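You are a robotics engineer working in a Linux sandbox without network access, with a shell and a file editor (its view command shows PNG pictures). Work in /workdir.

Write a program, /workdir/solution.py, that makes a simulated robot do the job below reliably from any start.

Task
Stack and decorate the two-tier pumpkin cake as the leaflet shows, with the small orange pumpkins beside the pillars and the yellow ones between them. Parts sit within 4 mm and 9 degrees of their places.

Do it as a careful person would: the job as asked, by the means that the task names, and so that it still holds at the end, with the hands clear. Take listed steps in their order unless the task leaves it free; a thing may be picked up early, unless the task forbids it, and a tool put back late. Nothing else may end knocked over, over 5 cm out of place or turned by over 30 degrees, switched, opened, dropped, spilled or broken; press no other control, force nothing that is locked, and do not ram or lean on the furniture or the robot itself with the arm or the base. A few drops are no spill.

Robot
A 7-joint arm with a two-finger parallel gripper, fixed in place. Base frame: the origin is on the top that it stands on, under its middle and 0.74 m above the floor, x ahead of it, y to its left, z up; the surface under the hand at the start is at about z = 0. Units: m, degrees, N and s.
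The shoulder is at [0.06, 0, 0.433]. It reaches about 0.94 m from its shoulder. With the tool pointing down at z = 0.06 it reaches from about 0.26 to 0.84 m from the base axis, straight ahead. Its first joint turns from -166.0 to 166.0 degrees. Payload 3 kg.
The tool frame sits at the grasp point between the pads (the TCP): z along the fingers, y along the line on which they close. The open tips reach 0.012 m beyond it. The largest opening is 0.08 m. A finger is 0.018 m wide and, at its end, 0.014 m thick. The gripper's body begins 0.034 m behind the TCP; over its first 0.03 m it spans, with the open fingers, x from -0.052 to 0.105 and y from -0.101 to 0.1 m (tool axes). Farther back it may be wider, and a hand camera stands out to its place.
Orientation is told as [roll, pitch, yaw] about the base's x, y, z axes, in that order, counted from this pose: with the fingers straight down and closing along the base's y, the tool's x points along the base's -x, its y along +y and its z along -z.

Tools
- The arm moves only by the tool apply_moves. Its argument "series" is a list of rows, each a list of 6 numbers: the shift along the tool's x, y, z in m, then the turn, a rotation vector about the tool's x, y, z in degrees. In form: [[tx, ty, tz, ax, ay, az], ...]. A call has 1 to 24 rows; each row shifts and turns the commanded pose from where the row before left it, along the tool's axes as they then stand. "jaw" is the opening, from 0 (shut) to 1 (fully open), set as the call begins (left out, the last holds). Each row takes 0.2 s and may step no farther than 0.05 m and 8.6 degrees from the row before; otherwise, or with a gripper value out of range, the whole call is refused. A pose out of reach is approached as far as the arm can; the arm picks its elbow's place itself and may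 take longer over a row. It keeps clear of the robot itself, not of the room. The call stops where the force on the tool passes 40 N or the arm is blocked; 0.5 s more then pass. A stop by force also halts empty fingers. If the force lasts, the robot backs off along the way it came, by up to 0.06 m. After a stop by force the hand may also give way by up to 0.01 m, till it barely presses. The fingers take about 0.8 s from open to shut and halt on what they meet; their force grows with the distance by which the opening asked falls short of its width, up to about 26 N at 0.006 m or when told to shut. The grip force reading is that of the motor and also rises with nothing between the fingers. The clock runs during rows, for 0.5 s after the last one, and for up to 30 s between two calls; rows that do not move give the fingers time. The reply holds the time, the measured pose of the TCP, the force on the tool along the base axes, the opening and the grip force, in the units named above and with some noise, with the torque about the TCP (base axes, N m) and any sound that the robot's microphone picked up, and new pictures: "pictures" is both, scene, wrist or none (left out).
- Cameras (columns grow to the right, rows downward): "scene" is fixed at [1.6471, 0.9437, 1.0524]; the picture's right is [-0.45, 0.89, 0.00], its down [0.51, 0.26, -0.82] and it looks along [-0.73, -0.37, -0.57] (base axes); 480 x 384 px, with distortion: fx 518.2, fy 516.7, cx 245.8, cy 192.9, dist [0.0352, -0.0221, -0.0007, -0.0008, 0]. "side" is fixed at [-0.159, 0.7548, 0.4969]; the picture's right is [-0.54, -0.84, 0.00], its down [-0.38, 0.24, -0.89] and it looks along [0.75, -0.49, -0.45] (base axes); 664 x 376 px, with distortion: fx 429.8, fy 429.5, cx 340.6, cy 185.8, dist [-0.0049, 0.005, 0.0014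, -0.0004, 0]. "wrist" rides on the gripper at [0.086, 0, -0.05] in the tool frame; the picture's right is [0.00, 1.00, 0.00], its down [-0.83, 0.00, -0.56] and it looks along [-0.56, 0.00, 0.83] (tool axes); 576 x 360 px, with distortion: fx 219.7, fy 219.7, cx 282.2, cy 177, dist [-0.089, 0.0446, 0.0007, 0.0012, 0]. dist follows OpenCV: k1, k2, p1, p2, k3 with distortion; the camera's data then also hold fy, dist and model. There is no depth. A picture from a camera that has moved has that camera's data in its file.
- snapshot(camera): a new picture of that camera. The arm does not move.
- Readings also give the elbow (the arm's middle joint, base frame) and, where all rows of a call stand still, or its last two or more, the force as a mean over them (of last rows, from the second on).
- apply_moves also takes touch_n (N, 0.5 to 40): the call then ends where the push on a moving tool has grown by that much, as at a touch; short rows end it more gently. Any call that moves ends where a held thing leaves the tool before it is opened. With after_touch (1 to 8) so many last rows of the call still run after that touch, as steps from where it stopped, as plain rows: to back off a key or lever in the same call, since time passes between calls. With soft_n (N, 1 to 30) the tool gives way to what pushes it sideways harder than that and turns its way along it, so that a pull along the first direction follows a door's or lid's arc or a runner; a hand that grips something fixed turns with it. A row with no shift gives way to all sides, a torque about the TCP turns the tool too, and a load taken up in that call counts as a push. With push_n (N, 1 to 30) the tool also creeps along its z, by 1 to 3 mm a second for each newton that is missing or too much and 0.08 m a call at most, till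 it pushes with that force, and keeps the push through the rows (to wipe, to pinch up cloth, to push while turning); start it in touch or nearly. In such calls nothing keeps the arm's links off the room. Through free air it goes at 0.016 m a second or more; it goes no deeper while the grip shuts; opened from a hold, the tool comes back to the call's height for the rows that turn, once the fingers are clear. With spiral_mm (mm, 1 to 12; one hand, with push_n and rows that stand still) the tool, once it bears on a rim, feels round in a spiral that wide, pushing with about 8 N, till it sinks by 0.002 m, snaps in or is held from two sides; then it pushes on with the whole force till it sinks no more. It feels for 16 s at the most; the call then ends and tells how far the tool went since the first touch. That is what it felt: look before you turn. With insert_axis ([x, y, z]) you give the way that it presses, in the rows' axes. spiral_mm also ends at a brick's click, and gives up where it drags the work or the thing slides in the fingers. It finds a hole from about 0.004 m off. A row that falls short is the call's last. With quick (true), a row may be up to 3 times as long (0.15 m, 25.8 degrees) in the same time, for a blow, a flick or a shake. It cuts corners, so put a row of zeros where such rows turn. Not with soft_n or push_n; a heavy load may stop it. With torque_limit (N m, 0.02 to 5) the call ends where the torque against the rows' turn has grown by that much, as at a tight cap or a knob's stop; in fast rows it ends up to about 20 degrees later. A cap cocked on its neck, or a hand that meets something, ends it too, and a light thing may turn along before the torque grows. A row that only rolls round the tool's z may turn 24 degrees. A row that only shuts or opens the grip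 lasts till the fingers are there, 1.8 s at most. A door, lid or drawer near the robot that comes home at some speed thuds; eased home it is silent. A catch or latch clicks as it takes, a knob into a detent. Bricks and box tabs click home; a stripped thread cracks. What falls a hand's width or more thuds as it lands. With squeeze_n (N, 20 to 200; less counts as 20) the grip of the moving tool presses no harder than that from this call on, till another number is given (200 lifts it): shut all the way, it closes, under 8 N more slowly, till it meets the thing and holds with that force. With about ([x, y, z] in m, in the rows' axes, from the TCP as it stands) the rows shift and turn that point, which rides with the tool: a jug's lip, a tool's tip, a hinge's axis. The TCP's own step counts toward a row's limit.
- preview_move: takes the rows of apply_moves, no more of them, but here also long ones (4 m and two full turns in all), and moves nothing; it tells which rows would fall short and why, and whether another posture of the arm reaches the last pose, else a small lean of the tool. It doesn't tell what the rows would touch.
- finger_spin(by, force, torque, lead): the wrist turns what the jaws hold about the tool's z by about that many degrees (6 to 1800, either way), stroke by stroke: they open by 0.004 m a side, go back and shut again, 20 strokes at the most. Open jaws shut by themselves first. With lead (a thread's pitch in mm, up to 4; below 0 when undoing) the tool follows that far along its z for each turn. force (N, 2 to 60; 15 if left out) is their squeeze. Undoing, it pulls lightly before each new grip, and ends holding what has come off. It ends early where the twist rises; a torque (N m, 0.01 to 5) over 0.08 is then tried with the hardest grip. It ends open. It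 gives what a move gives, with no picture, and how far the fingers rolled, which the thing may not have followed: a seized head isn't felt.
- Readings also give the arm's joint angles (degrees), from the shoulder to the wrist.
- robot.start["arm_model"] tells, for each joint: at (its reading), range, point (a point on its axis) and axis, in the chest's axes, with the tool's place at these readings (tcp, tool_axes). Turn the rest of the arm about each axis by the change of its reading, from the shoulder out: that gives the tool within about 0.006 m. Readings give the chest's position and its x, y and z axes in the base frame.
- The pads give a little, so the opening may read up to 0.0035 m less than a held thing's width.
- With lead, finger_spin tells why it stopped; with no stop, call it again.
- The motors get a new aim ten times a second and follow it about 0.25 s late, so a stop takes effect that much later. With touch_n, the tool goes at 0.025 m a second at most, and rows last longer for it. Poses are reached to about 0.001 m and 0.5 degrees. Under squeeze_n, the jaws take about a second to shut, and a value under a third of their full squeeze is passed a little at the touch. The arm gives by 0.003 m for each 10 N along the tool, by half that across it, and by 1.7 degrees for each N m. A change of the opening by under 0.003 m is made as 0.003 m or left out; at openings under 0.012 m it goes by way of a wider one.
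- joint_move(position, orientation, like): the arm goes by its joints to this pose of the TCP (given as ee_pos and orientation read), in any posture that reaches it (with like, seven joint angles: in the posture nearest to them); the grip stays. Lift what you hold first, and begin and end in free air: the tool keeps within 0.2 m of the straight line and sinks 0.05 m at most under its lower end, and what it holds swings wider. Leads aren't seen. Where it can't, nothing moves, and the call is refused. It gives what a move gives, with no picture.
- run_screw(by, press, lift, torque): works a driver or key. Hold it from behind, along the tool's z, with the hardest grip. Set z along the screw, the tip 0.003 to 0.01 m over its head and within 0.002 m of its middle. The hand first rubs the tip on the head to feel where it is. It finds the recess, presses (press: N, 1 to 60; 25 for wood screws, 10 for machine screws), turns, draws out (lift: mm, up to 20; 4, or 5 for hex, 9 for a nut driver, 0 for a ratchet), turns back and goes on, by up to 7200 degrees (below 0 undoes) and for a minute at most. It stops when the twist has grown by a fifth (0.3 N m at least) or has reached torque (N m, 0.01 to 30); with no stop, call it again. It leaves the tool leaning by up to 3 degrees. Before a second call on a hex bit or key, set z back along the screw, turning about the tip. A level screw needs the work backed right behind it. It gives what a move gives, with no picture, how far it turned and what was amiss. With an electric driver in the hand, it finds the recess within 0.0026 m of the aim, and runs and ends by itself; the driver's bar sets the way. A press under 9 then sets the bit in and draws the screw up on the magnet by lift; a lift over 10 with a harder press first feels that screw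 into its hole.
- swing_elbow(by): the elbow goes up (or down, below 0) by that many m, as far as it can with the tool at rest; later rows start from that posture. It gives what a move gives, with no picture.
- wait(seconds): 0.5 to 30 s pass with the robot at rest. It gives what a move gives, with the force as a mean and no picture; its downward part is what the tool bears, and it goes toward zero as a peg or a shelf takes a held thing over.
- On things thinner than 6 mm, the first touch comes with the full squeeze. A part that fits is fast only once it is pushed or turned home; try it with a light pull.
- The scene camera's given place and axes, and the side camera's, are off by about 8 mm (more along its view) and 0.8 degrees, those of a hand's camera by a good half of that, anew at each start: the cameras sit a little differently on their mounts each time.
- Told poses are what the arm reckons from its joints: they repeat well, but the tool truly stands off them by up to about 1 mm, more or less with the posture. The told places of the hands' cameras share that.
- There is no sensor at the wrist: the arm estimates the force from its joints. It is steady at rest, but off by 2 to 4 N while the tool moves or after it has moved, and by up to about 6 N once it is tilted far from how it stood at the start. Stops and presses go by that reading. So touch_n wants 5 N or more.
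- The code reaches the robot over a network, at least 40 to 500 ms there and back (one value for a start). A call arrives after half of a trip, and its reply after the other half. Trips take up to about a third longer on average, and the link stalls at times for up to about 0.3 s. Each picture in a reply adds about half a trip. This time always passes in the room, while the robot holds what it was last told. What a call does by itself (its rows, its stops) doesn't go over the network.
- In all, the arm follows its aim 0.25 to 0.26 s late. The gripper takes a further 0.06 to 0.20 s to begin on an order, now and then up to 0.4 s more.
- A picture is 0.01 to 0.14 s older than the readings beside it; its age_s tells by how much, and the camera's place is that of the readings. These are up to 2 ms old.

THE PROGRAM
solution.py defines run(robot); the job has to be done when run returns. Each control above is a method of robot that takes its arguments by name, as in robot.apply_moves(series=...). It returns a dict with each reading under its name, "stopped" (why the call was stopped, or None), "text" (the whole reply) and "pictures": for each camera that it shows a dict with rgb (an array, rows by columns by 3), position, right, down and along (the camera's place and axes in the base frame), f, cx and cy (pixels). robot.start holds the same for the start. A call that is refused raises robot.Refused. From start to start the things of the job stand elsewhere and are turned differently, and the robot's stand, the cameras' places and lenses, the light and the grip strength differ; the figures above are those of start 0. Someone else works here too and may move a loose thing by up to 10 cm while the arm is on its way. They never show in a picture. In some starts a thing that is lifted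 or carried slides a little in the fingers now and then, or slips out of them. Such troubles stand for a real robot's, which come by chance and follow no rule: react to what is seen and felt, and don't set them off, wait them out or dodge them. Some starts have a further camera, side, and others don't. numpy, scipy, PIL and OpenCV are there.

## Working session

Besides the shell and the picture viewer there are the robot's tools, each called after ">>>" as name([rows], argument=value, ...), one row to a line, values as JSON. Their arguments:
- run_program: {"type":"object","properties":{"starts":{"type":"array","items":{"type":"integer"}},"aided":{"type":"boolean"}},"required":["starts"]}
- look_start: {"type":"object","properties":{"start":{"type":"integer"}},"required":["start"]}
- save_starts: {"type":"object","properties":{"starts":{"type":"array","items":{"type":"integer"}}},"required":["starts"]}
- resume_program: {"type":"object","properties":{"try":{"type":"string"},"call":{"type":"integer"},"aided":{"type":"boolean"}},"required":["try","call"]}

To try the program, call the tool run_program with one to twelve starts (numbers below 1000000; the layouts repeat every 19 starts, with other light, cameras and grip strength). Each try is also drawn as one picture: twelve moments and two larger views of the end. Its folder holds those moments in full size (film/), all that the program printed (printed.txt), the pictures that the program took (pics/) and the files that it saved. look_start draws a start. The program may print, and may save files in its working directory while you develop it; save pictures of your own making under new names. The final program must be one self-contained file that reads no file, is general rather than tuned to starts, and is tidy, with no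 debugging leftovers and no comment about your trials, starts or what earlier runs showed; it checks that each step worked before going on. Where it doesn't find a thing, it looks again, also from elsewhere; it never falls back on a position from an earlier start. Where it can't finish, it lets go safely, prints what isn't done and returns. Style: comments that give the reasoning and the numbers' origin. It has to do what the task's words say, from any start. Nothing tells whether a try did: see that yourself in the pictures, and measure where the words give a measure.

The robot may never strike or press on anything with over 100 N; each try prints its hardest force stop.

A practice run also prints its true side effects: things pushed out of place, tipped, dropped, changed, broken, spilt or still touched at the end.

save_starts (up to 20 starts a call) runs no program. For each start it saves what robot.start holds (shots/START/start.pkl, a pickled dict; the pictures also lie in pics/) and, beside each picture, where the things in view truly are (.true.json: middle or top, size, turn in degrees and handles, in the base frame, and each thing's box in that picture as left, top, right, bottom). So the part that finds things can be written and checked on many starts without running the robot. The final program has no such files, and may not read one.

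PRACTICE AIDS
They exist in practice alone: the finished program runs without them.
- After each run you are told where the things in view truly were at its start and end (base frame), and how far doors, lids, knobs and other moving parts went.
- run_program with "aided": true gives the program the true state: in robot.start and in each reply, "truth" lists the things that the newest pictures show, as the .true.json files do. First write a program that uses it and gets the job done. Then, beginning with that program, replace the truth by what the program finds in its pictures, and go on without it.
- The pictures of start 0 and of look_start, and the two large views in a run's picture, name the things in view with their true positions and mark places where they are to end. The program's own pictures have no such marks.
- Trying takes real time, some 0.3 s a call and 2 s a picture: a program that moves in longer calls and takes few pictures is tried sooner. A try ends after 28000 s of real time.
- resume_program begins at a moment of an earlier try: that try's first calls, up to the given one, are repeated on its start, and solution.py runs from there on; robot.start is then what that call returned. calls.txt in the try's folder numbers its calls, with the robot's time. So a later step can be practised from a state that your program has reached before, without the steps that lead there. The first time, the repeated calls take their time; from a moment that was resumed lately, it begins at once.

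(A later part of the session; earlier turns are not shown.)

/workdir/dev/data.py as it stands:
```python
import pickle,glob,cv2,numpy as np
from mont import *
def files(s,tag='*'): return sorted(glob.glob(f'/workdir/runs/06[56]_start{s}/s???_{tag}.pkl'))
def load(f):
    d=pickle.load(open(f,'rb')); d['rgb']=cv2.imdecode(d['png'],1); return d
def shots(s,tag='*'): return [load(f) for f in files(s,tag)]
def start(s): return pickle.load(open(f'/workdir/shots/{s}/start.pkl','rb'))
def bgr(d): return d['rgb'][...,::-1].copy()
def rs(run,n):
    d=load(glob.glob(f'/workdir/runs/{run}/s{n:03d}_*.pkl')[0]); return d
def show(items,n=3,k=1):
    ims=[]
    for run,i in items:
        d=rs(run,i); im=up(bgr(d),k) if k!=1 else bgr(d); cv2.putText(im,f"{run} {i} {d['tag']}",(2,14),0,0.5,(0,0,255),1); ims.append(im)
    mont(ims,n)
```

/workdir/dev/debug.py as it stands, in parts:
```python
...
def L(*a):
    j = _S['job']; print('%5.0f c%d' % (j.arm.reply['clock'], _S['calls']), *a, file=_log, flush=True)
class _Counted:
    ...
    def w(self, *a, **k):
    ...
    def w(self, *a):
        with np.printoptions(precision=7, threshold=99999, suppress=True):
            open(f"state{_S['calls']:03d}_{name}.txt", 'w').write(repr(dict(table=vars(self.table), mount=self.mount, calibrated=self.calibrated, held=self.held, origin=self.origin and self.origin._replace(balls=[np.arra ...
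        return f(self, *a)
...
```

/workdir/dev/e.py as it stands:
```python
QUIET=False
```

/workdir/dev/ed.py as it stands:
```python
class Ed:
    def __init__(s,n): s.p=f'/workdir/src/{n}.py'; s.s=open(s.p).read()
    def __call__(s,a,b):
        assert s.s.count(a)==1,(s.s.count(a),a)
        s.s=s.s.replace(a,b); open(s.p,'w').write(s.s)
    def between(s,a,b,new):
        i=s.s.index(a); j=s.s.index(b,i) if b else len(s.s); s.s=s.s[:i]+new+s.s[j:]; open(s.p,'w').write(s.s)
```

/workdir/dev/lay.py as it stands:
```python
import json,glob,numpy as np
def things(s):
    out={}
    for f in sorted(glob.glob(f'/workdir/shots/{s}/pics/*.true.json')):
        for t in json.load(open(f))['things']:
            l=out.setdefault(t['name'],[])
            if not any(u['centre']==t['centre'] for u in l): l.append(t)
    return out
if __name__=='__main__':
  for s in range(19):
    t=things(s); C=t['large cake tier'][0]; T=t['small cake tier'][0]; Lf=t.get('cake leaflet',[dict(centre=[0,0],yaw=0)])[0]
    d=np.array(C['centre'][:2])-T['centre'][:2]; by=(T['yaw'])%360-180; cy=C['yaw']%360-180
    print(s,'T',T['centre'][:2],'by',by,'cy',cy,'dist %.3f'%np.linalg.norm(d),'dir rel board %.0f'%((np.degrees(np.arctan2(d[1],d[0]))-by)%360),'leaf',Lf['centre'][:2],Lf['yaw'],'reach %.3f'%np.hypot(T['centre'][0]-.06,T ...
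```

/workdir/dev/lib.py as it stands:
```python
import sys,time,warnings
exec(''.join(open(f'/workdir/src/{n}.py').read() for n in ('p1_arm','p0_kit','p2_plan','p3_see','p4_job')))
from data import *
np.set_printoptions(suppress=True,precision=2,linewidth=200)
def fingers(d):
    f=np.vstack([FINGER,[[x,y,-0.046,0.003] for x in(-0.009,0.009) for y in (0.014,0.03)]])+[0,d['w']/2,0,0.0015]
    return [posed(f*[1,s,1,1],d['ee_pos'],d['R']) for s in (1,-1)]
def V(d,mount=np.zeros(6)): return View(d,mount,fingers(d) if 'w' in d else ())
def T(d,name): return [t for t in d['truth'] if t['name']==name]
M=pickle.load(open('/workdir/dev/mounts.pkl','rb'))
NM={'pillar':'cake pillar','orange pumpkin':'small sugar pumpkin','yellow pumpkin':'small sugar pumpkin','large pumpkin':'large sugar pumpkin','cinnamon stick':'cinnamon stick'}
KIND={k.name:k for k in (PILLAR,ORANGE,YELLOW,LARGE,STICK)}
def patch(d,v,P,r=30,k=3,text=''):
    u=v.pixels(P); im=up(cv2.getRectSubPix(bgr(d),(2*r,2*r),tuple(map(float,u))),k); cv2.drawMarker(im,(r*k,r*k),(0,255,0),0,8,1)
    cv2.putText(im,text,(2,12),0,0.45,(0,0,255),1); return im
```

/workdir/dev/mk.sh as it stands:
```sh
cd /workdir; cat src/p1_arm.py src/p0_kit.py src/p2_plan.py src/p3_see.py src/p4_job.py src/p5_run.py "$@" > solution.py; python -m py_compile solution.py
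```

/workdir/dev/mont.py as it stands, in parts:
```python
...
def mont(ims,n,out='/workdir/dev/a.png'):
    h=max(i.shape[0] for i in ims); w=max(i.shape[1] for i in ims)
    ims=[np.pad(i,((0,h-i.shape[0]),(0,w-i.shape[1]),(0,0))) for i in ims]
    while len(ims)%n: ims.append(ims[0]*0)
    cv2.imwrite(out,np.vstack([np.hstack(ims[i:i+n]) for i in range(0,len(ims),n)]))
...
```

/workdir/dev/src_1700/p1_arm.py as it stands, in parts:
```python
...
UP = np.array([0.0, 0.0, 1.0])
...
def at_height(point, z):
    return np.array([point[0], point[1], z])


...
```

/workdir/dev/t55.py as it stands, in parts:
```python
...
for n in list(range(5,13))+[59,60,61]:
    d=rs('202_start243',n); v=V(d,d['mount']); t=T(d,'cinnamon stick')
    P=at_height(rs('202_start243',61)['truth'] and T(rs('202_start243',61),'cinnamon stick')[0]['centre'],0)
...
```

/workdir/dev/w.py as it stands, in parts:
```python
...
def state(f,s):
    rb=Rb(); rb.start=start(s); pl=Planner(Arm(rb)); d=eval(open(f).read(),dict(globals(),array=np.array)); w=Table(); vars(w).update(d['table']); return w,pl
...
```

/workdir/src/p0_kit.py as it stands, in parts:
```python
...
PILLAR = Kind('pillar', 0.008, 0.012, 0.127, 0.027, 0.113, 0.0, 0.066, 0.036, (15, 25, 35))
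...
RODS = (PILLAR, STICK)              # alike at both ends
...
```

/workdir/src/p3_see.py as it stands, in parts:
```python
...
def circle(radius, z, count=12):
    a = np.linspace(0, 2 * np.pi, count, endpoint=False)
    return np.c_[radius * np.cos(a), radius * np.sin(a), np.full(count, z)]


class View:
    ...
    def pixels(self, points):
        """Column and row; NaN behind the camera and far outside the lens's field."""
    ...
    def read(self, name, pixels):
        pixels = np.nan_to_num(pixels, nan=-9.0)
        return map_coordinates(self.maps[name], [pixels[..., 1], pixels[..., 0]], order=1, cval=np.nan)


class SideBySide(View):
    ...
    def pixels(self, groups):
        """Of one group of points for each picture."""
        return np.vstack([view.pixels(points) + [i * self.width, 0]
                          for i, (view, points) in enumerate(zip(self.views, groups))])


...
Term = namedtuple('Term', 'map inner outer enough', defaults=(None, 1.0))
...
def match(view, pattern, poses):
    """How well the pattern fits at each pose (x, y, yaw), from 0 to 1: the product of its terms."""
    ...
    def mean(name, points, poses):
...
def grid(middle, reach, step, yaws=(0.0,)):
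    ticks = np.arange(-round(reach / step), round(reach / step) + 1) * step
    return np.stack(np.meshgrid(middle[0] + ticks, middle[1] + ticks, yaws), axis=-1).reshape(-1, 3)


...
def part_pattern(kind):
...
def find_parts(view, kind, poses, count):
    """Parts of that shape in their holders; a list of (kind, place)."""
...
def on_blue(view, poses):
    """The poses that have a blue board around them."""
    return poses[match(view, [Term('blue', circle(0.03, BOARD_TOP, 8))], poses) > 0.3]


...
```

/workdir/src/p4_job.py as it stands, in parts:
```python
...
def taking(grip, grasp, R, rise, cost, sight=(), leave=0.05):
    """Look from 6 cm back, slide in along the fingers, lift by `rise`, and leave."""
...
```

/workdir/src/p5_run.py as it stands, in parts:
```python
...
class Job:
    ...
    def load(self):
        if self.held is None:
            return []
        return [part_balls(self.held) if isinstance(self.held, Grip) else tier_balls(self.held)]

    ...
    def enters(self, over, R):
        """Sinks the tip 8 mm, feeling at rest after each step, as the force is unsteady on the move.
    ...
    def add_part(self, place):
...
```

```bash
cd /workdir/dev; cat > t57.py <<'EOF'
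import re,glob,numpy as np
def rows(f):
    o={}
    for l in open(f):
        m=re.findall(r'\[([^\]]*)\]',l); w=l.split()
        o[int(w[0])]=(w[1],int(w[2]),np.array(eval(m[0])),np.array(eval(m[2])))
    return o
for r in '189_start206 190_start211 198_start222 201_start226 202_start237'.split():
    A=rows(f'/workdir/runs/{r}/all.txt'); L=open(f'/workdir/runs/{r}/log.txt').read().split('\n')
    for i,l in enumerate(L):
        if 'MISS' in l:
            c=int(l.split()[1][1:]); k=c-1
            while A[k][1]==3 and A[k][0]=='apply' and c-k<9: k-=1
            print(r,[x for x in L[:i] if ' pick' in x][-1].split()[3],c,' '.join('%.1f/%.1f'%(A[j][2][2]*1e3,A[j][3][2]) for j in range(k,c)))
    print('   ',[l[10:60] for l in L[max(i for i,l in enumerate(L) if 'MISS' in l):] if 'set_in' in l][0])
EOF
python t57.py
```

```text
189_start206 cinnamon 474 249.5/-2.4 247.4/-0.7 246.7/-1.0 245.3/-1.1 243.8/-1.0 242.2/0.2 239.7/1.1
189_start206 cinnamon 478 252.3/-1.8 249.9/-1.0 247.7/0.9 247.5/3.2
189_start206 cinnamon 483 249.5/-0.8 248.1/-0.2 247.3/0.4 247.2/4.7
189_start206 cinnamon 489 249.8/-0.6 247.9/-0.7 247.3/0.8 245.9/2.4 246.8/7.9
189_start206 cinnamon 494 249.7/-1.8 248.1/-1.3 247.1/-1.5 247.0/1.1
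     set_in [-0.3  1.9] [0.201, 0.241] 0
190_start211 pillar 65 180.6/-1.3 178.6/0.3 177.6/0.9 176.2/0.6 174.5/1.4 172.7/1.8 170.5/2.1
190_start211 pillar 68 182.9/0.6 180.4/0.9 179.4/8.2
    set_in [ 1.1 -0.6] [0.012, 0.127] 0
198_start222 orange 202 110.0/3.1 108.8/3.6 107.9/5.5 107.1/7.0
198_start222 orange 205 113.1/1.1 110.7/2.6 109.9/7.2
     set_in [-1.  -0.2] [0.058, 0.102] 0
201_start226 orange 136 110.6/3.2 109.8/3.6 109.8/8.5
201_start226 orange 139 113.6/1.4 110.8/1.6 110.1/5.3
     set_in [-0.4  1.4] [0.058, 0.102] 0
202_start237 orange 167 111.6/-3.3 109.5/-3.5 108.4/-1.2 107.5/-1.2 105.4/0.0
     set_in [-0.4  0.1] [0.058, 0.102] 0
```

```bash
cd /workdir/dev; cat > e2.py <<'EOF'
from ed import Ed
e=Ed('p5_run')
e('''        A tip beside the hole meets 1.5 to 3 N for each mm, so these steps end under the 7 N that dent.
''','''        A tip beside the hole meets 1.5 to 3 N for each mm, which shows within two steps and before
        the 7 N that dent; the reading's drift and the friction in the hole build up more slowly.
''')
e('''        force, sag = arm.force[2], arm.p[2] - over[2] - start
''','''        forces, sag = [arm.force[2]], arm.p[2] - over[2] - start
''')
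e('''            if arm.force[2] - force > 3.2 or arm.p[2] - (over[2] - depth) - sag > 0.0015:
''','''            forces.append(arm.force[2])
            pressing = forces[-1] - forces[-3:][0] > 3.2 or forces[-1] - forces[0] > 5
            if pressing or arm.p[2] - (over[2] - depth) - sag > 0.0015:
''')
e('''        over = next((p for p in tries if self.enters(p, R)), None)
''','''        over = next((p for p in [aim, *tries] if self.enters(p, R)), None)      # twice at the aim: a reading may stray
''')
e=Ed('p4_job')
e('''        yield taking(grip, grasp, R, kind.holder - kind.foot + 0.002, 0.1 * rank, sight, 0.05 if kind in RODS else 0.016)
''','''        leave = 0.05 if kind in RODS else 0.016     # a pumpkin is kept low, in case it slips
        yield taking(grip, grasp, R, kind.holder - kind.foot + 0.002, 0.1 * rank, sight, leave)
''')
e('''lift by `rise`, and leave."""''','''lift by `rise`, and go on by `leave`."""''')
EOF
python e2.py; cd ..; awk 'length>120{print FILENAME": "FNR}' src/*.py; sh dev/mk.sh dev/debug.py dev/e.py
```

```text
(no output)
```

>>> run_program(starts=[253,254,255,256,257,258,259,260,261,262], aided=true)

```text
start 253: the program ran to its end; ended at 753 s after 468 calls; force stops 0; side effects: none; picture: runs/205_start253/film.png
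truly, at the start (base frame, m): cake pillar middle [0.676, 0.378, 0.07], turned -177.0 degrees; cake pillar middle [0.741, 0.381, 0.07], turned -177.0 degrees; cake pillar middle [0.805, 0.385, 0.07], turned -177.0 degrees; small sugar pumpkin middle [0.255, 0.394, 0.036], turned -174.0 degrees; small sugar pumpkin middle [0.19, 0.387, 0.036], turned -174.0 degrees; small sugar pumpkin middle [0.197, 0.322, 0.036], turned -174.0 degrees; small sugar pumpkin middle [0.262, 0.33, 0.036], turned -174.0 degrees; small sugar pumpkin middle [0.126, 0.38, 0.036], turned -174.0 degrees; small sugar pumpkin middle [0.133, 0.315, 0.036], turned -174.0 degrees; small cake tier middle [0.749, 0.232, 0.073], turned -177.0 degrees; large sugar pumpkin middle [0.248, 0.232, 0.041], turned -174.0 degrees; cinnamon stick middle [0.163, 0.223, 0.032], turned -174.0 degrees; large cake tier middle [0.465, 0.255, 0.039], turned -180.0 degrees; decoration board middle [0.203, 0.278, 0.017], turned -174.0 degrees; cake leaflet middle [0.462, -0.028, 0.133], turned 179.0 degrees
truly, at the end (base frame, m): cake pillar middle [0.465, 0.21, 0.07], turned -91.0 degrees; cake pillar middle [0.504, 0.277, 0.07], turned -126.0 degrees; cake pillar middle [0.427, 0.277, 0.07], turned -72.0 degrees; small sugar pumpkin middle [0.465, 0.174, 0.08], turned -9.0 degrees; small sugar pumpkin middle [0.535, 0.215, 0.08], turned 81.0 degrees; small sugar pumpkin middle [0.395, 0.295, 0.08], turned 172.0 degrees; small sugar pumpkin middle [0.466, 0.336, 0.08], turned -159.0 degrees; small sugar pumpkin middle [0.536, 0.296, 0.08], turned 150.0 degrees; small sugar pumpkin middle [0.395, 0.214, 0.08], turned 84.0 degrees; small cake tier middle [0.465, 0.255, 0.148], turned -60.0 degrees; large sugar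 pumpkin middle [0.464, 0.255, 0.188], turned 123.0 degrees; cinnamon stick middle [0.464, 0.254, 0.221], turned 128.0 degrees; large cake tier middle [0.465, 0.255, 0.039], turned 180.0 degrees; cake leaflet middle [0.462, -0.028, 0.133], turned 179.0 degrees; tier board middle [0.747, 0.266, 0.026], turned -177.0 degrees; decoration board middle [0.202, 0.277, 0.017], turned -174.0 degrees

start 254: the program ran to its end; ended at 672 s after 465 calls; force stops 0; side effects: none; picture: runs/205_start254/film.png
truly, at the start (base frame, m): cake pillar middle [0.664, 0.368, 0.07], turned -169.0 degrees; cake pillar middle [0.728, 0.381, 0.07], turned -169.0 degrees; cake pillar middle [0.791, 0.394, 0.07], turned -169.0 degrees; small sugar pumpkin middle [0.207, 0.406, 0.036], turned -164.0 degrees; small sugar pumpkin middle [0.145, 0.388, 0.036], turned -164.0 degrees; small sugar pumpkin middle [0.163, 0.326, 0.036], turned -164.0 degrees; small sugar pumpkin middle [0.226, 0.344, 0.036], turned -164.0 degrees; small sugar pumpkin middle [0.083, 0.37, 0.036], turned -164.0 degrees; small sugar pumpkin middle [0.101, 0.307, 0.036], turned -164.0 degrees; small cake tier middle [0.757, 0.234, 0.073], turned -169.0 degrees; large sugar pumpkin middle [0.228, 0.246, 0.041], turned -164.0 degrees; cinnamon stick middle [0.147, 0.222, 0.032], turned -164.0 degrees; decoration board middle [0.176, 0.282, 0.017], turned -164.0 degrees
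truly, at the end (base frame, m): cake pillar middle [0.504, 0.278, 0.07], turned 172.0 degrees; cake pillar middle [0.426, 0.278, 0.07], turned -38.0 degrees; cake pillar middle [0.465, 0.21, 0.07], turned -99.0 degrees; small sugar pumpkin middle [0.535, 0.296, 0.08], turned 142.0 degrees; small sugar pumpkin middle [0.465, 0.336, 0.08], turned -158.0 degrees; small sugar pumpkin middle [0.465, 0.174, 0.08], turned -13.0 degrees; small sugar pumpkin middle [0.395, 0.214, 0.08], turned 152.0 degrees; small sugar pumpkin middle [0.395, 0.296, 0.08], turned -118.0 degrees; small sugar pumpkin middle [0.535, 0.214, 0.08], turned 60.0 degrees; small cake tier middle [0.464, 0.256, 0.148], turned -60.0 degrees; large sugar pumpkin middle [0.464, 0.256, 0.188], turned 117.0 degrees; cinnamon stick middle [0.463, 0.255, 0.221], turned -146.0 degrees; large cake tier middle [0.465, 0.255, 0.039], turned -180.0 degrees; cake leaflet middle [0.436, -0.031, 0.133], turned -174.0 degrees; tier board middle [0.75, 0.268, 0.026], turned -169.0 degrees; decoration board middle [0.176, 0.282, 0.017], turned -164.0 degrees

start 255: the program ran to its end; ended at 716 s after 474 calls; force stops 0; side effects: none; picture: runs/205_start255/film.png
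truly, at the start (base frame, m): cake pillar middle [0.686, 0.39, 0.07], turned 174.0 degrees; cake pillar middle [0.75, 0.383, 0.07], turned 174.0 degrees; cake pillar middle [0.815, 0.376, 0.07], turned 174.0 degrees; small sugar pumpkin middle [0.258, 0.399, 0.036], turned 172.0 degrees; small sugar pumpkin middle [0.194, 0.408, 0.036], turned 172.0 degrees; small sugar pumpkin middle [0.185, 0.343, 0.036], turned 172.0 degrees; small sugar pumpkin middle [0.249, 0.334, 0.036], turned 172.0 degrees; small sugar pumpkin middle [0.13, 0.416, 0.036], turned 172.0 degrees; small sugar pumpkin middle [0.121, 0.352, 0.036], turned 172.0 degrees; small cake tier middle [0.734, 0.234, 0.073], turned 174.0 degrees; large sugar pumpkin middle [0.212, 0.244, 0.041], turned 172.0 degrees; cinnamon stick middle [0.128, 0.255, 0.032], turned 172.0 degrees; decoration board middle [0.179, 0.299, 0.017], turned 172.0 degrees; large cake tier middle [0.465, 0.255, 0.039], turned -180.0 degrees
truly, at the end (base frame, m): cake pillar middle [0.504, 0.277, 0.07], turned -106.0 degrees; cake pillar middle [0.426, 0.277, 0.07], turned -120.0 degrees; cake pillar middle [0.465, 0.209, 0.07], turned -115.0 degrees; small sugar pumpkin middle [0.535, 0.296, 0.08], turned 103.0 degrees; small sugar pumpkin middle [0.465, 0.336, 0.08], turned -178.0 degrees; small sugar pumpkin middle [0.465, 0.174, 0.08], turned -8.0 degrees; small sugar pumpkin middle [0.395, 0.214, 0.08], turned 142.0 degrees; small sugar pumpkin middle [0.395, 0.296, 0.08], turned -113.0 degrees; small sugar pumpkin middle [0.535, 0.215, 0.08], turned 98.0 degrees; small cake tier middle [0.464, 0.255, 0.148], turned -60.0 degrees; large sugar pumpkin middle [0.464, 0.255, 0.188], turned 92.0 degrees; cinnamon stick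 middle [0.464, 0.255, 0.221], turned 128.0 degrees; large cake tier middle [0.465, 0.255, 0.039], turned 180.0 degrees; cake leaflet middle [0.448, -0.025, 0.133], turned 177.0 degrees; tier board middle [0.738, 0.269, 0.026], turned 174.0 degrees; decoration board middle [0.179, 0.299, 0.017], turned 172.0 degrees

start 256: the program ran to its end; ended at 627 s after 477 calls; force stops 0; side effects: none; picture: runs/205_start256/film.png
truly, at the start (base frame, m): cake pillar middle [0.726, -0.248, 0.07], turned 131.0 degrees; cake pillar middle [0.77, -0.297, 0.07], turned 131.0 degrees; cake pillar middle [0.813, -0.346, 0.07], turned 131.0 degrees; small sugar pumpkin middle [0.419, 0.075, 0.036], turned 138.0 degrees; small sugar pumpkin middle [0.371, 0.119, 0.036], turned 138.0 degrees; small sugar pumpkin middle [0.327, 0.071, 0.036], turned 138.0 degrees; small sugar pumpkin middle [0.375, 0.027, 0.036], turned 138.0 degrees; small sugar pumpkin middle [0.323, 0.163, 0.036], turned 138.0 degrees; small sugar pumpkin middle [0.279, 0.115, 0.036], turned 138.0 degrees; small cake tier middle [0.657, -0.396, 0.073], turned 131.0 degrees; large sugar pumpkin middle [0.293, -0.026, 0.041], turned 138.0 degrees; cinnamon stick middle [0.23, 0.031, 0.032], turned 138.0 degrees; cake leaflet middle [0.262, -0.368, 0.133], turned 142.0 degrees; large cake tier middle [0.474, -0.184, 0.039], turned 135.0 degrees; tier board middle [0.683, -0.373, 0.026], turned 131.0 degrees
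truly, at the end (base frame, m): cake pillar middle [0.518, -0.195, 0.07], turned 164.0 degrees; cake pillar middle [0.462, -0.14, 0.07], turned -143.0 degrees; cake pillar middle [0.441, -0.216, 0.07], turned -156.0 degrees; small sugar pumpkin middle [0.552, -0.205, 0.08], turned 103.0 degrees; small sugar pumpkin middle [0.531, -0.126, 0.08], turned 137.0 degrees; small sugar pumpkin middle [0.417, -0.24, 0.08], turned -62.0 degrees; small sugar pumpkin middle [0.396, -0.162, 0.08], turned 93.0 degrees; small sugar pumpkin middle [0.453, -0.106, 0.08], turned 112.0 degrees; small sugar pumpkin middle [0.495, -0.262, 0.08], turned 88.0 degrees; small cake tier middle [0.473, -0.183, 0.148], turned -105.0 degrees; large sugar pumpkin middle [0.473, -0.184, 0.188], turned 178.0 degrees; cinnamon stick middle [0.473, -0.184, 0.221], turned 166.0 degrees; large cake tier middle [0.474, -0.184, 0.039], turned 135.0 degrees; cake leaflet middle [0.262, -0.368, 0.133], turned 142.0 degrees; tier board middle [0.683, -0.373, 0.026], turned 131.0 degrees; decoration board middle [0.297, 0.038, 0.017], turned 138.0 degrees

start 257: the program ran to its end; ended at 650 s after 484 calls; force stops 0; side effects: none; picture: runs/205_start257/film.png
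truly, at the start (base frame, m): cake pillar middle [0.707, 0.389, 0.07], turned 168.0 degrees; cake pillar middle [0.77, 0.376, 0.07], turned 168.0 degrees; cake pillar middle [0.834, 0.363, 0.07], turned 168.0 degrees; small sugar pumpkin middle [0.231, 0.419, 0.036], turned -170.0 degrees; small sugar pumpkin middle [0.167, 0.407, 0.036], turned -170.0 degrees; small sugar pumpkin middle [0.178, 0.343, 0.036], turned -170.0 degrees; small sugar pumpkin middle [0.242, 0.355, 0.036], turned -170.0 degrees; small sugar pumpkin middle [0.103, 0.396, 0.036], turned -170.0 degrees; small sugar pumpkin middle [0.114, 0.332, 0.036], turned -170.0 degrees; small cake tier middle [0.74, 0.229, 0.073], turned 168.0 degrees; large sugar pumpkin middle [0.234, 0.257, 0.041], turned -170.0 degrees; cinnamon stick middle [0.15, 0.242, 0.032], turned -170.0 degrees; cake leaflet middle [0.445, -0.028, 0.133], turned -178.0 degrees; large cake tier middle [0.465, 0.255, 0.039], turned -180.0 degrees
truly, at the end (base frame, m): cake pillar middle [0.504, 0.278, 0.07], turned -143.0 degrees; cake pillar middle [0.427, 0.278, 0.07], turned -82.0 degrees; cake pillar middle [0.466, 0.21, 0.07], turned -130.0 degrees; small sugar pumpkin middle [0.535, 0.295, 0.08], turned 105.0 degrees; small sugar pumpkin middle [0.395, 0.214, 0.08], turned 161.0 degrees; small sugar pumpkin middle [0.464, 0.174, 0.08], turned -5.0 degrees; small sugar pumpkin middle [0.464, 0.336, 0.08], turned -154.0 degrees; small sugar pumpkin middle [0.395, 0.296, 0.08], turned -109.0 degrees; small sugar pumpkin middle [0.535, 0.215, 0.08], turned 176.0 degrees; small cake tier middle [0.465, 0.255, 0.148], turned -60.0 degrees; large sugar pumpkin middle [0.464, 0.255, 0.188], turned 160.0 degrees; cinnamon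 stick middle [0.464, 0.254, 0.221], turned 144.0 degrees; large cake tier middle [0.465, 0.255, 0.039], turned 180.0 degrees; cake leaflet middle [0.445, -0.028, 0.133], turned -178.0 degrees; tier board middle [0.747, 0.263, 0.026], turned 168.0 degrees; decoration board middle [0.186, 0.299, 0.017], turned -170.0 degrees

start 258: the program ran to its end; ended at 679 s after 484 calls; force stops 0; side effects: none; picture: runs/205_start258/film.png
truly, at the start (base frame, m): cake pillar middle [0.687, 0.38, 0.07], turned -169.0 degrees; cake pillar middle [0.751, 0.393, 0.07], turned -169.0 degrees; cake pillar middle [0.814, 0.406, 0.07], turned -169.0 degrees; small sugar pumpkin middle [0.223, 0.401, 0.036], turned -174.0 degrees; small sugar pumpkin middle [0.158, 0.394, 0.036], turned -174.0 degrees; small sugar pumpkin middle [0.165, 0.329, 0.036], turned -174.0 degrees; small sugar pumpkin middle [0.23, 0.336, 0.036], turned -174.0 degrees; small sugar pumpkin middle [0.093, 0.387, 0.036], turned -174.0 degrees; small sugar pumpkin middle [0.1, 0.322, 0.036], turned -174.0 degrees; small cake tier middle [0.781, 0.246, 0.073], turned -169.0 degrees; large sugar pumpkin middle [0.215, 0.239, 0.041], turned -174.0 degrees; cinnamon stick middle [0.13, 0.23, 0.032], turned -174.0 degrees; cake leaflet middle [0.449, -0.026, 0.133], turned 178.0 degrees; large cake tier middle [0.465, 0.255, 0.039], turned -180.0 degrees
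truly, at the end (base frame, m): cake pillar middle [0.465, 0.21, 0.07], turned -81.0 degrees; cake pillar middle [0.504, 0.278, 0.07], turned -115.0 degrees; cake pillar middle [0.426, 0.277, 0.07], turned -123.0 degrees; small sugar pumpkin middle [0.465, 0.174, 0.08], turned 37.0 degrees; small sugar pumpkin middle [0.535, 0.215, 0.08], turned 79.0 degrees; small sugar pumpkin middle [0.395, 0.296, 0.08], turned 171.0 degrees; small sugar pumpkin middle [0.465, 0.337, 0.08], turned -165.0 degrees; small sugar pumpkin middle [0.535, 0.295, 0.08], turned 149.0 degrees; small sugar pumpkin middle [0.395, 0.215, 0.08], turned 64.0 degrees; small cake tier middle [0.464, 0.256, 0.148], turned -60.0 degrees; large sugar pumpkin middle [0.465, 0.255, 0.188], turned 105.0 degrees; cinnamon stick middle [0.465, 0.255, 0.221], turned -174.0 degrees; large cake tier middle [0.465, 0.255, 0.039], turned -180.0 degrees; cake leaflet middle [0.449, -0.026, 0.133], turned 178.0 degrees; decoration board middle [0.17, 0.285, 0.017], turned -174.0 degrees; tier board middle [0.775, 0.281, 0.026], turned -168.0 degrees

start 259: the program ran to its end; ended at 802 s after 467 calls; force stops 0; side effects: none; picture: runs/205_start259/film.png
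truly, at the start (base frame, m): cake pillar middle [0.702, 0.316, 0.07], turned 179.0 degrees; cake pillar middle [0.767, 0.315, 0.07], turned 179.0 degrees; cake pillar middle [0.832, 0.315, 0.07], turned 179.0 degrees; small sugar pumpkin middle [0.264, 0.366, 0.036], turned -178.0 degrees; small sugar pumpkin middle [0.199, 0.364, 0.036], turned -178.0 degrees; small sugar pumpkin middle [0.202, 0.299, 0.036], turned -178.0 degrees; small sugar pumpkin middle [0.267, 0.302, 0.036], turned -178.0 degrees; small sugar pumpkin middle [0.134, 0.362, 0.036], turned -178.0 degrees; small sugar pumpkin middle [0.137, 0.297, 0.036], turned -178.0 degrees; small cake tier middle [0.766, 0.165, 0.073], turned 179.0 degrees; large sugar pumpkin middle [0.245, 0.206, 0.041], turned -178.0 degrees; cinnamon stick middle [0.16, 0.203, 0.032], turned -178.0 degrees; large cake tier middle [0.465, 0.205, 0.039], turned -180.0 degrees; decoration board middle [0.203, 0.254, 0.017], turned -178.0 degrees; cake leaflet middle [0.483, -0.079, 0.133], turned 178.0 degrees
truly, at the end (base frame, m): cake pillar middle [0.465, 0.16, 0.07], turned -143.0 degrees; cake pillar middle [0.505, 0.228, 0.07], turned -116.0 degrees; cake pillar middle [0.426, 0.228, 0.07], turned -75.0 degrees; small sugar pumpkin middle [0.465, 0.124, 0.08], turned 33.0 degrees; small sugar pumpkin middle [0.535, 0.165, 0.08], turned 93.0 degrees; small sugar pumpkin middle [0.395, 0.246, 0.08], turned -103.0 degrees; small sugar pumpkin middle [0.465, 0.286, 0.08], turned -168.0 degrees; small sugar pumpkin middle [0.534, 0.245, 0.08], turned 173.0 degrees; small sugar pumpkin middle [0.395, 0.164, 0.08], turned 89.0 degrees; small cake tier middle [0.465, 0.206, 0.148], turned -60.0 degrees; large sugar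 pumpkin middle [0.464, 0.206, 0.188], turned 107.0 degrees; cinnamon stick middle [0.464, 0.205, 0.221], turned 144.0 degrees; large cake tier middle [0.465, 0.205, 0.039], turned 180.0 degrees; cake leaflet middle [0.483, -0.079, 0.133], turned 178.0 degrees; tier board middle [0.766, 0.2, 0.026], turned 179.0 degrees; decoration board middle [0.203, 0.254, 0.017], turned -178.0 degrees

start 260: the program ran to its end; ended at 624 s after 463 calls; force stops 0; side effects: none; picture: runs/205_start260/film.png
truly, at the start (base frame, m): cake pillar middle [0.664, 0.392, 0.07], turned 176.0 degrees; cake pillar middle [0.728, 0.387, 0.07], turned 176.0 degrees; cake pillar middle [0.793, 0.382, 0.07], turned 176.0 degrees; small sugar pumpkin middle [0.259, 0.391, 0.036], turned 175.0 degrees; small sugar pumpkin middle [0.194, 0.396, 0.036], turned 175.0 degrees; small sugar pumpkin middle [0.189, 0.331, 0.036], turned 175.0 degrees; small sugar pumpkin middle [0.253, 0.326, 0.036], turned 175.0 degrees; small sugar pumpkin middle [0.129, 0.402, 0.036], turned 175.0 degrees; small sugar pumpkin middle [0.124, 0.337, 0.036], turned 175.0 degrees; small cake tier middle [0.717, 0.237, 0.073], turned 176.0 degrees; large sugar pumpkin middle [0.221, 0.233, 0.041], turned 175.0 degrees; cinnamon stick middle [0.136, 0.24, 0.032], turned 175.0 degrees; large cake tier middle [0.465, 0.255, 0.039], turned -180.0 degrees; cake leaflet middle [0.473, -0.028, 0.133], turned 180.0 degrees; tier board middle [0.719, 0.272, 0.026], turned 176.0 degrees; decoration board middle [0.185, 0.287, 0.017], turned 175.0 degrees
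truly, at the end (base frame, m): cake pillar middle [0.465, 0.21, 0.07], turned -81.0 degrees; cake pillar middle [0.504, 0.278, 0.07], turned -141.0 degrees; cake pillar middle [0.426, 0.278, 0.07], turned -96.0 degrees; small sugar pumpkin middle [0.465, 0.174, 0.08], turned -4.0 degrees; small sugar pumpkin middle [0.535, 0.214, 0.08], turned 71.0 degrees; small sugar pumpkin middle [0.395, 0.296, 0.08], turned 176.0 degrees; small sugar pumpkin middle [0.465, 0.337, 0.08], turned -174.0 degrees; small sugar pumpkin middle [0.536, 0.295, 0.08], turned 180.0 degrees; small sugar pumpkin middle [0.395, 0.215, 0.08], turned 69.0 degrees; small cake tier middle [0.464, 0.256, 0.148], turned -60.0 degrees; large sugar pumpkin middle [0.464, 0.256, 0.188], turned 95.0 degrees; cinnamon stick middle [0.465, 0.256, 0.221], turned -158.0 degrees; large cake tier middle [0.465, 0.255, 0.039], turned 180.0 degrees; cake leaflet middle [0.473, -0.028, 0.133], turned 180.0 degrees; tier board middle [0.72, 0.273, 0.026], turned 176.0 degrees; decoration board middle [0.185, 0.287, 0.017], turned 175.0 degrees

start 261: the program ran to its end; ended at 828 s after 476 calls; force stops 0; side effects: none; picture: runs/205_start261/film.png
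truly, at the start (base frame, m): cake pillar middle [0.699, 0.346, 0.07], turned -156.0 degrees; cake pillar middle [0.758, 0.373, 0.07], turned -156.0 degrees; cake pillar middle [0.817, 0.4, 0.07], turned -156.0 degrees; small sugar pumpkin middle [0.231, 0.382, 0.036], turned -179.0 degrees; small sugar pumpkin middle [0.166, 0.38, 0.036], turned -179.0 degrees; small sugar pumpkin middle [0.167, 0.315, 0.036], turned -179.0 degrees; small sugar pumpkin middle [0.232, 0.317, 0.036], turned -179.0 degrees; small sugar pumpkin middle [0.101, 0.379, 0.036], turned -179.0 degrees; small sugar pumpkin middle [0.102, 0.314, 0.036], turned -179.0 degrees; small cake tier middle [0.82, 0.237, 0.073], turned -156.0 degrees; large sugar pumpkin middle [0.208, 0.221, 0.041], turned -179.0 degrees; cinnamon stick middle [0.123, 0.22, 0.032], turned -179.0 degrees; cake leaflet middle [0.456, -0.033, 0.133], turned 177.0 degrees; large cake tier middle [0.465, 0.255, 0.039], turned -180.0 degrees
truly, at the end (base frame, m): cake pillar middle [0.427, 0.278, 0.07], turned -121.0 degrees; cake pillar middle [0.466, 0.21, 0.07], turned -70.0 degrees; cake pillar middle [0.504, 0.277, 0.07], turned -113.0 degrees; small sugar pumpkin middle [0.395, 0.295, 0.08], turned -149.0 degrees; small sugar pumpkin middle [0.395, 0.215, 0.08], turned 134.0 degrees; small sugar pumpkin middle [0.535, 0.295, 0.08], turned 146.0 degrees; small sugar pumpkin middle [0.535, 0.215, 0.08], turned 122.0 degrees; small sugar pumpkin middle [0.465, 0.174, 0.08], turned 31.0 degrees; small sugar pumpkin middle [0.465, 0.336, 0.08], turned 145.0 degrees; small cake tier middle [0.465, 0.256, 0.148], turned -59.0 degrees; large sugar pumpkin middle [0.465, 0.255, 0.188], turned -166.0 degrees; cinnamon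 stick middle [0.466, 0.256, 0.221], turned -168.0 degrees; large cake tier middle [0.465, 0.255, 0.039], turned 180.0 degrees; cake leaflet middle [0.456, -0.033, 0.133], turned 177.0 degrees; decoration board middle [0.168, 0.27, 0.017], turned -179.0 degrees; tier board middle [0.806, 0.269, 0.026], turned -156.0 degrees

start 262: the program ran to its end; ended at 707 s after 498 calls; force stops 0; side effects: none; picture: runs/205_start262/film.png
truly, at the start (base frame, m): cake pillar middle [0.698, 0.315, 0.07], turned -166.0 degrees; cake pillar middle [0.762, 0.331, 0.07], turned -166.0 degrees; cake pillar middle [0.825, 0.347, 0.07], turned -166.0 degrees; small sugar pumpkin middle [0.254, 0.372, 0.036], turned -178.0 degrees; small sugar pumpkin middle [0.189, 0.37, 0.036], turned -178.0 degrees; small sugar pumpkin middle [0.191, 0.305, 0.036], turned -178.0 degrees; small sugar pumpkin middle [0.256, 0.307, 0.036], turned -178.0 degrees; small sugar pumpkin middle [0.124, 0.368, 0.036], turned -178.0 degrees; small sugar pumpkin middle [0.126, 0.303, 0.036], turned -178.0 degrees; small cake tier middle [0.798, 0.186, 0.073], turned -166.0 degrees; large sugar pumpkin middle [0.234, 0.212, 0.041], turned -178.0 degrees; cinnamon stick middle [0.149, 0.209, 0.032], turned -178.0 degrees; cake leaflet middle [0.435, -0.077, 0.133], turned 178.0 degrees; large cake tier middle [0.465, 0.205, 0.039], turned -180.0 degrees
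truly, at the end (base frame, m): cake pillar middle [0.505, 0.227, 0.07], turned -55.0 degrees; cake pillar middle [0.426, 0.228, 0.07], turned -104.0 degrees; cake pillar middle [0.465, 0.16, 0.07], turned -79.0 degrees; small sugar pumpkin middle [0.535, 0.245, 0.08], turned 142.0 degrees; small sugar pumpkin middle [0.465, 0.286, 0.08], turned -173.0 degrees; small sugar pumpkin middle [0.465, 0.124, 0.08], turned -13.0 degrees; small sugar pumpkin middle [0.395, 0.165, 0.08], turned 137.0 degrees; small sugar pumpkin middle [0.395, 0.245, 0.08], turned -149.0 degrees; small sugar pumpkin middle [0.536, 0.165, 0.08], turned 47.0 degrees; small cake tier middle [0.465, 0.206, 0.148], turned -61.0 degrees; large sugar pumpkin middle [0.464, 0.206, 0.188], turned 107.0 degrees; cinnamon stick middle [0.464, 0.206, 0.221], turned 140.0 degrees; large cake tier middle [0.465, 0.205, 0.039], turned 180.0 degrees; cake leaflet middle [0.435, -0.077, 0.133], turned 178.0 degrees; decoration board middle [0.193, 0.26, 0.017], turned -178.0 degrees; tier board middle [0.79, 0.22, 0.026], turned -166.0 degrees
TROUBLE find_fallen no cinnamon stick was found
```

```bash
cd /workdir/dev; grep -hE "TIGHT|STOP|CHANGE|MISS|SOUND" ../runs/205_start*/log.txt | cut -c1-160; grep look_at_b ../runs/20[1245]_start*/log.txt | grep -v "\[\] 11 True" | cut -c1-120;  cat > t56.py <<'EOF'
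from w import *
import glob
ims=[]
for run in ('202_start243','205_start262'):
  f=sorted(glob.glob(f'/workdir/runs/{run}/state*add_part.txt'))[1]
  w,pl=state(f,0)
  for n in range(5,13):
    d=rs(run,n); v=V(d,d['mount'])
    for pa in w.patches:
        poses=on_blue(v,grid(pa.mean(axis=0),0.2,0.003))
        if len(poses):
            for k,p in find_parts(v,PILLAR,poses,3):
                if p[0]<0.3:
                    print(n,k.name,p*1e3,[match(v,[t],grid(p,0.003,0.003)).max().round(2) for t in part_pattern(PILLAR)]); im=patch(d,v,p+0.08*UP,60,3,str(n)); 
                    for z in (0.027,0.127): cv2.circle(im,tuple(((v.pixels(p+z*UP)-v.pixels(p+0.08*UP))*3+180).astype(int)),3,(0,0,255))
                    ims.append(im)
mont(ims,4)
EOF
python t56.py
```

```text
  114 c75 enters MISS
  118 c79 enters MISS
  123 c83 enters MISS
../runs/201_start233/log.txt:  186 c112 look_at_boards [] 9 True pics 18
../runs/202_start233/log.txt:   41 c16 look_at_boards [] 12 True pics 8
../runs/202_start235/log.txt:  496 c372 look_at_boards [] 2 True pics 43
../runs/202_start238/log.txt:  551 c298 look_at_boards ['yellow pumpkin'] 3 True pics 53
../runs/202_start238/log.txt:  708 c373 look_at_boards ['yellow pumpkin'] 2 True pics 75
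../runs/202_start238/log.txt:  812 c411 look_at_boards ['yellow pumpkin'] 3 True pics 94
../runs/202_start238/log.txt:  914 c449 look_at_boards ['yellow pumpkin'] 4 True pics 113
../runs/202_start238/log.txt:  997 c481 look_at_boards ['yellow pumpkin'] 4 True pics 129
../runs/202_start238/log.txt: 1100 c519 look_at_boards ['yellow pumpkin'] 2 True pics 148
../runs/202_start238/log.txt: 1205 c557 look_at_boards ['yellow pumpkin'] 3 True pics 167
../runs/202_start239/log.txt:  392 c256 look_at_boards ['yellow pumpkin'] 6 True pics 43
../runs/202_start239/log.txt:  572 c364 look_at_boards ['yellow pumpkin'] 4 True pics 68
../runs/202_start239/log.txt:  644 c396 look_at_boards ['yellow pumpkin'] 3 True pics 84
../runs/202_start239/log.txt:  728 c428 look_at_boards ['yellow pumpkin'] 3 True pics 100
../runs/202_start239/log.txt:  827 c466 look_at_boards ['yellow pumpkin'] 3 True pics 119
../runs/202_start239/log.txt:  903 c498 look_at_boards ['yellow pumpkin'] 3 True pics 135
../runs/202_start239/log.txt: 1005 c536 look_at_boards ['yellow pumpkin'] 3 True pics 154
../runs/202_start242/log.txt:  412 c279 look_at_boards ['yellow pumpkin'] 3 True pics 46
../runs/202_start242/log.txt:  521 c341 look_at_boards ['yellow pumpkin'] 2 True pics 65
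../runs/202_start242/log.txt:  597 c373 look_at_boards ['yellow pumpkin'] 2 True pics 81
../runs/202_start242/log.txt:  671 c405 look_at_boards ['yellow pumpkin'] 2 True pics 97
../runs/202_start242/log.txt:  750 c437 look_at_boards ['yellow pumpkin'] 2 True pics 113
../runs/202_start242/log.txt:  841 c475 look_at_boards ['yellow pumpkin'] 2 True pics 132
../runs/202_start242/log.txt:  915 c507 look_at_boards ['yellow pumpkin'] 2 True pics 148
../runs/202_start243/log.txt:   62 c26 look_at_boards ['cinnamon stick'] 11 True pics 13
../runs/202_start243/log.txt:  657 c454 look_at_boards [] 1 False pics 62
../runs/205_start262/log.txt:   59 c26 look_at_boards ['cinnamon stick'] 11 True pics 13
../runs/205_start262/log.txt:  664 c463 look_at_boards [] 1 False pics 62
6 pillar [155.79 215.5    0.  ] [np.float64(0.97), np.float64(0.93), np.float64(1.09)]
6 pillar [155.67 216.04   0.  ] [np.float64(0.92), np.float64(0.88), np.float64(1.09)]
```

View /workdir/dev/a.png

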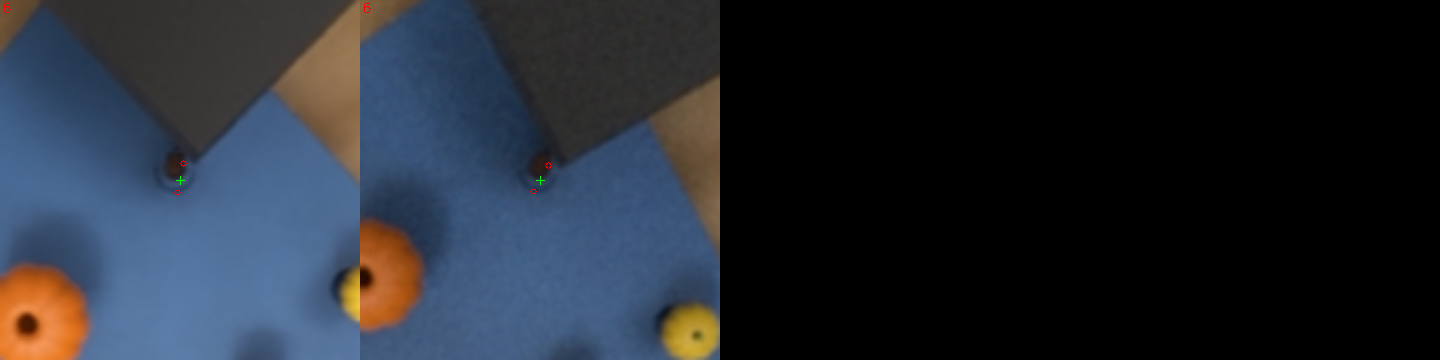

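```bash
cd /workdir/dev; grep -n "^Term" -B3 -A22 ../src/p3_see.py; grep -n "'pale'" ../src/p3_see.py | head -3; grep -n "def part_cloud" -A12 ../src/p3_see.py; grep -n -B1 -A3 MISS ../runs/205_start*/log.txt | cut -c1-170 | head -8
```

```text
80-# A pattern is a list of terms: the map is to be higher by `enough` on the inner points than on the
81-# outer ones. A point is (x, y, z) from the thing's foot, and then, for the outlines of round things,
82-# an offset (level, upward) across the line of sight.
83:Term = namedtuple('Term', 'map inner outer enough', defaults=(None, 1.0))
84-
85-
86-def across(z, radius, count=10):
87-    """Points on a circle that faces the camera."""
88-    return np.c_[np.zeros((count, 2)), np.full(count, z), circle(radius, 0, count)[:, :2]]
89-
90-
91-def along(heights, offsets=(0.0,)):
92-    """Points on an upright line, or to both sides of it."""
93-    return np.array([[0, 0, z, s, 0] for z in heights for s in offsets])
94-
95-
96-def match(view, pattern, poses):
97-    """How well the pattern fits at each pose (x, y, yaw), from 0 to 1: the product of its terms."""
98-    scores = np.ones(len(poses))
99-
100-    def mean(name, points, poses):
101-        c, s = np.cos(np.radians(poses[:, 2:])), np.sin(np.radians(poses[:, 2:]))
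102-        x, y, z = points[:, :3].T
103-        world = np.stack([poses[:, :1] + c * x - s * y, poses[:, 1:2] + s * x + c * y, z + 0 * c], axis=-1)
104-        if points.shape[1] == 5:
105-            sight = unit(world - view.origin)
39:            'pale': neutral * ramp(grey / np.nanpercentile(grey, 85), 0.5, 0.7),
416:        return [Term('pale', spine)] + [Term('B', on, off, 25.0) for on, off in pairs]
455:CAKE_PATTERN = [Term('pale', np.vstack([circle(r, CAKE_TOP) for r in (0.06, 0.095)]), circle(0.122, CAKE_TOP, 24)),
232:def part_cloud(kind):
233-    """What gives a part's outline, as it stands in its holder, and the map that shows it."""
234-    if kind is PILLAR:
235-        return 'gloom', circle(PILLAR_MOUTH, kind.top, 72)
236-    if kind is STICK:
237-        return 'cinnamon', np.vstack([circle(kind.radius, z, 48) for z in (kind.holder, kind.top)])
238-    middle, half = belly(kind)
239-    return 'sugar', np.vstack([circle(kind.radius * np.cos(a), middle + half * np.sin(a), 48)
240-                               for a in np.linspace(-1.5, 1.5, 25)])
241-
242-
243-def part_pattern(kind):
244-    if kind is PILLAR:
../runs/205_start257/log.txt-9-  104 c66 come_over (array([-0.7,  0.1,  0.7]), 0) slid [ 0.4  0.3 -1.2] [0. 0. 0.]
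../runs/205_start257/log.txt:10:  114 c75 enters MISS
../runs/205_start257/log.txt:11:  118 c79 enters MISS
../runs/205_start257/log.txt:12:  123 c83 enters MISS
../runs/205_start257/log.txt-13-  139 c95 set_in [0.6 0.5] [0.012, 0.127] 0
../runs/205_start257/log.txt-14-  154 c103 pick pillar 0.0156 [25. 68. -0. 57.  4. 31. -8.]
../runs/205_start257/log.txt-15-  164 c113 come_over (array([-0.2, -1.3,  0.3]), 0) slid [-1.   0.6  0.2] [0. 0. 0.]
```

```bash
cd /workdir/dev; sed -n 68,92p ../runs/205_start257/all.txt | cut -c1-120 | awk '{$4="";print}' | cut -c1-90; cat > t58.py <<'EOF'
from lib import *
import glob
r=[]
for f in sorted(glob.glob('/workdir/runs/20[1245]_start*/s0[01]?_lookatboards.pkl')+glob.glob('/workdir/runs/20[1245]_start*/s0[01]?_pick.pkl')):
    d=load(f); v=V(d,d['mount'])
    for t in T(d,'cake pillar'):
        if t['centre'][0]<0.6 or t['tilt']>3: continue
        g=grid(at_height(t['centre'],0),0.006,0.003); s=match(v,part_pattern(PILLAR),g)
        if s.max()>0.75: r.append((match(v,[Term('pale',circle(0.0065,PILLAR.top,8))],g[s.argmax()][None])[0],d['tag']=='pick'))
r=np.array(r); print(len(r),np.percentile(r[r[:,1]==0,0],[0,1,5,50]),np.percentile(r[r[:,1]==1,0],[0,1,5,50]))
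for run in ('202_start243','205_start262'):
    d=rs(run,6); v=V(d,d['mount']); print(match(v,[Term('pale',circle(0.0065,PILLAR.top,8))],grid(np.array([.1557,.2157,0]),0.003,0.003)).max())
EOF
python t58.py
```

```text
68 apply 2  [0.4249, 0.2776, 0.1856] [0.1, -14.8, -150.0] [0.0, -1.5, 0.7] 0.0144 30.2 [33
69 apply 1  [0.4248, 0.2762, 0.1858] [0.1, -14.8, -150.0] [-0.4, -1.0, 0.8] 0.0144 29.9 [3
70 apply 1  [0.4236, 0.2777, 0.1869] [0.1, -14.8, -150.0] [0.4, -0.9, 1.0] 0.0144 29.3 [33
71 apply 4  [0.4236, 0.2775, 0.1804] [0.1, -14.8, -150.0] [0.5, 0.0, 0.8] 0.0144 29.9 [33,
72 apply 3  [0.4235, 0.2775, 0.1788] [0.1, -14.8, -150.0] [-0.2, -0.1, 1.4] 0.0144 30.2 [3
73 apply 3  [0.424, 0.2776, 0.1778] [0.1, -14.8, -150.0] [-0.6, -0.2, 3.2] 0.0144 30.5 [33
74 apply 3  [0.4239, 0.2777, 0.177] [0.1, -14.9, -150.0] [-1.4, -0.5, 8.2] 0.0144 30.2 [33
75 apply 1  [0.4235, 0.2775, 0.1832] [0.1, -14.8, -150.0] [-0.4, 0.3, 0.9] 0.0144 29.9 [33
76 apply 3  [0.4234, 0.2772, 0.1801] [0.1, -14.8, -150.0] [-0.9, 1.4, 1.1] 0.0144 30.0 [33
77 apply 3  [0.4235, 0.2775, 0.1786] [0.1, -14.8, -150.0] [-0.9, 1.0, 2.2] 0.0144 29.7 [33
78 apply 3  [0.4234, 0.2775, 0.1785] [0.1, -14.9, -150.0] [-1.8, 0.4, 7.9] 0.0144 29.7 [33
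79 apply 1  [0.4233, 0.2773, 0.1833] [0.1, -15.0, -150.0] [-1.6, 0.4, 1.0] 0.0144 30.2 [33
80 apply 3  [0.4215, 0.2758, 0.1806] [0.1, -15.0, -150.0] [-2.2, 1.2, 1.2] 0.0144 29.6 [33
81 apply 3  [0.4214, 0.2758, 0.1788] [0.1, -14.9, -150.0] [-2.3, 1.7, 0.4] 0.0144 30.0 [33
82 apply 3  [0.4214, 0.2758, 0.1787] [0.1, -15.1, -150.0] [-3.2, 1.5, 6.0] 0.0144 30.2 [33
83 apply 1  [0.4212, 0.2758, 0.1839] [0.1, -14.9, -150.0] [-1.1, 0.2, 0.0] 0.0144 29.7 [32
84 apply 4  [0.4259, 0.2785, 0.1804] [0.1, -15.0, -150.0] [-1.5, -0.1, 0.6] 0.0144 29.7 [3
85 apply 3  [0.426, 0.2786, 0.1789] [0.1, -15.0, -150.0] [-1.3, 0.0, 1.2] 0.0144 29.5 [32,
86 apply 3  [0.4263, 0.2785, 0.1773] [0.1, -15.0, -150.0] [-1.2, 0.8, 1.7] 0.0144 29.9 [32
87 apply 3  [0.4259, 0.2788, 0.1761] [0.1, -15.0, -150.0] [-0.8, 0.5, 2.0] 0.0144 30.2 [32
88 apply 3  [0.4263, 0.2786, 0.1745] [0.1, -15.0, -150.0] [-1.0, 1.1, 2.0] 0.0144 30.4 [34
89 apply 3  [0.426, 0.2786, 0.1728] [0.1, -15.0, -150.0] [-0.5, 0.7, 1.6] 0.0144 30.1 [34,
90 apply 3  [0.4259, 0.2787, 0.1705] [0.1, -15.0, -150.0] [-0.9, -0.6, 2.3] 0.0144 30.6 [3
91 apply 11  [0.426, 0.2787, 0.115] [0.1, -15.0, -150.0] [-1.3, 0.7, -0.3] 0.0144 29.8 [34
92 apply 3  0.0320 135.6 [0.426, 0.2786, 0.115] [0.1, -15.0, -150.0] [-1.4, 0.7, -0.2] 0.0
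307 [0.94 0.96 0.98 1.  ] [0.8  0.82 0.9  0.99]
0.0
0.0
```

```bash
cd /workdir/dev; cat > e2.py <<'EOF'
from ed import Ed
e=Ed('p5_run')
e('''        A tip beside the hole meets 1.5 to 3 N for each mm, which shows within two steps and before
        the 7 N that dent; the reading's drift and the friction in the hole build up more slowly.
''','''        A tip beside the hole meets up to 4 N for each mm, which shows within three steps and before
        the 7 N that dent; the reading's drift and the friction in the hole build up more slowly.
''')
e("for depth in (*np.arange(0.0014 - start, -0.001, 0.0014), -0.0003, 0.001, 0.0023, 0.0037, 0.0055, 0.008):","for depth in (*np.arange(0.0009 - start, 0.0035, 0.0009), 0.0045, 0.006, 0.008):")
e("forces[-3:][0]","forces[-4:][0]")
e=Ed('p3_see')
e('''circle(0.0065, kind.top, 8)),
''','''circle(0.0065, kind.top, 8)),
                Term('pale', circle(0.0065, kind.top, 8), None, 0.6),       # unlike the stick beside the black plate
''')
EOF
python e2.py; cd ..; awk 'length>120{print FILENAME": "FNR}' src/*.py; grep -n "part_pattern" src/*.py; sh dev/mk.sh dev/debug.py dev/e.py
```

```text
src/p3_see.py:243:def part_pattern(kind):
src/p3_see.py:274:    for place, _, _ in search(view, part_pattern(kind), poses, 0.003, least=0.75, spacing=0.02, count=count + 2):
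```

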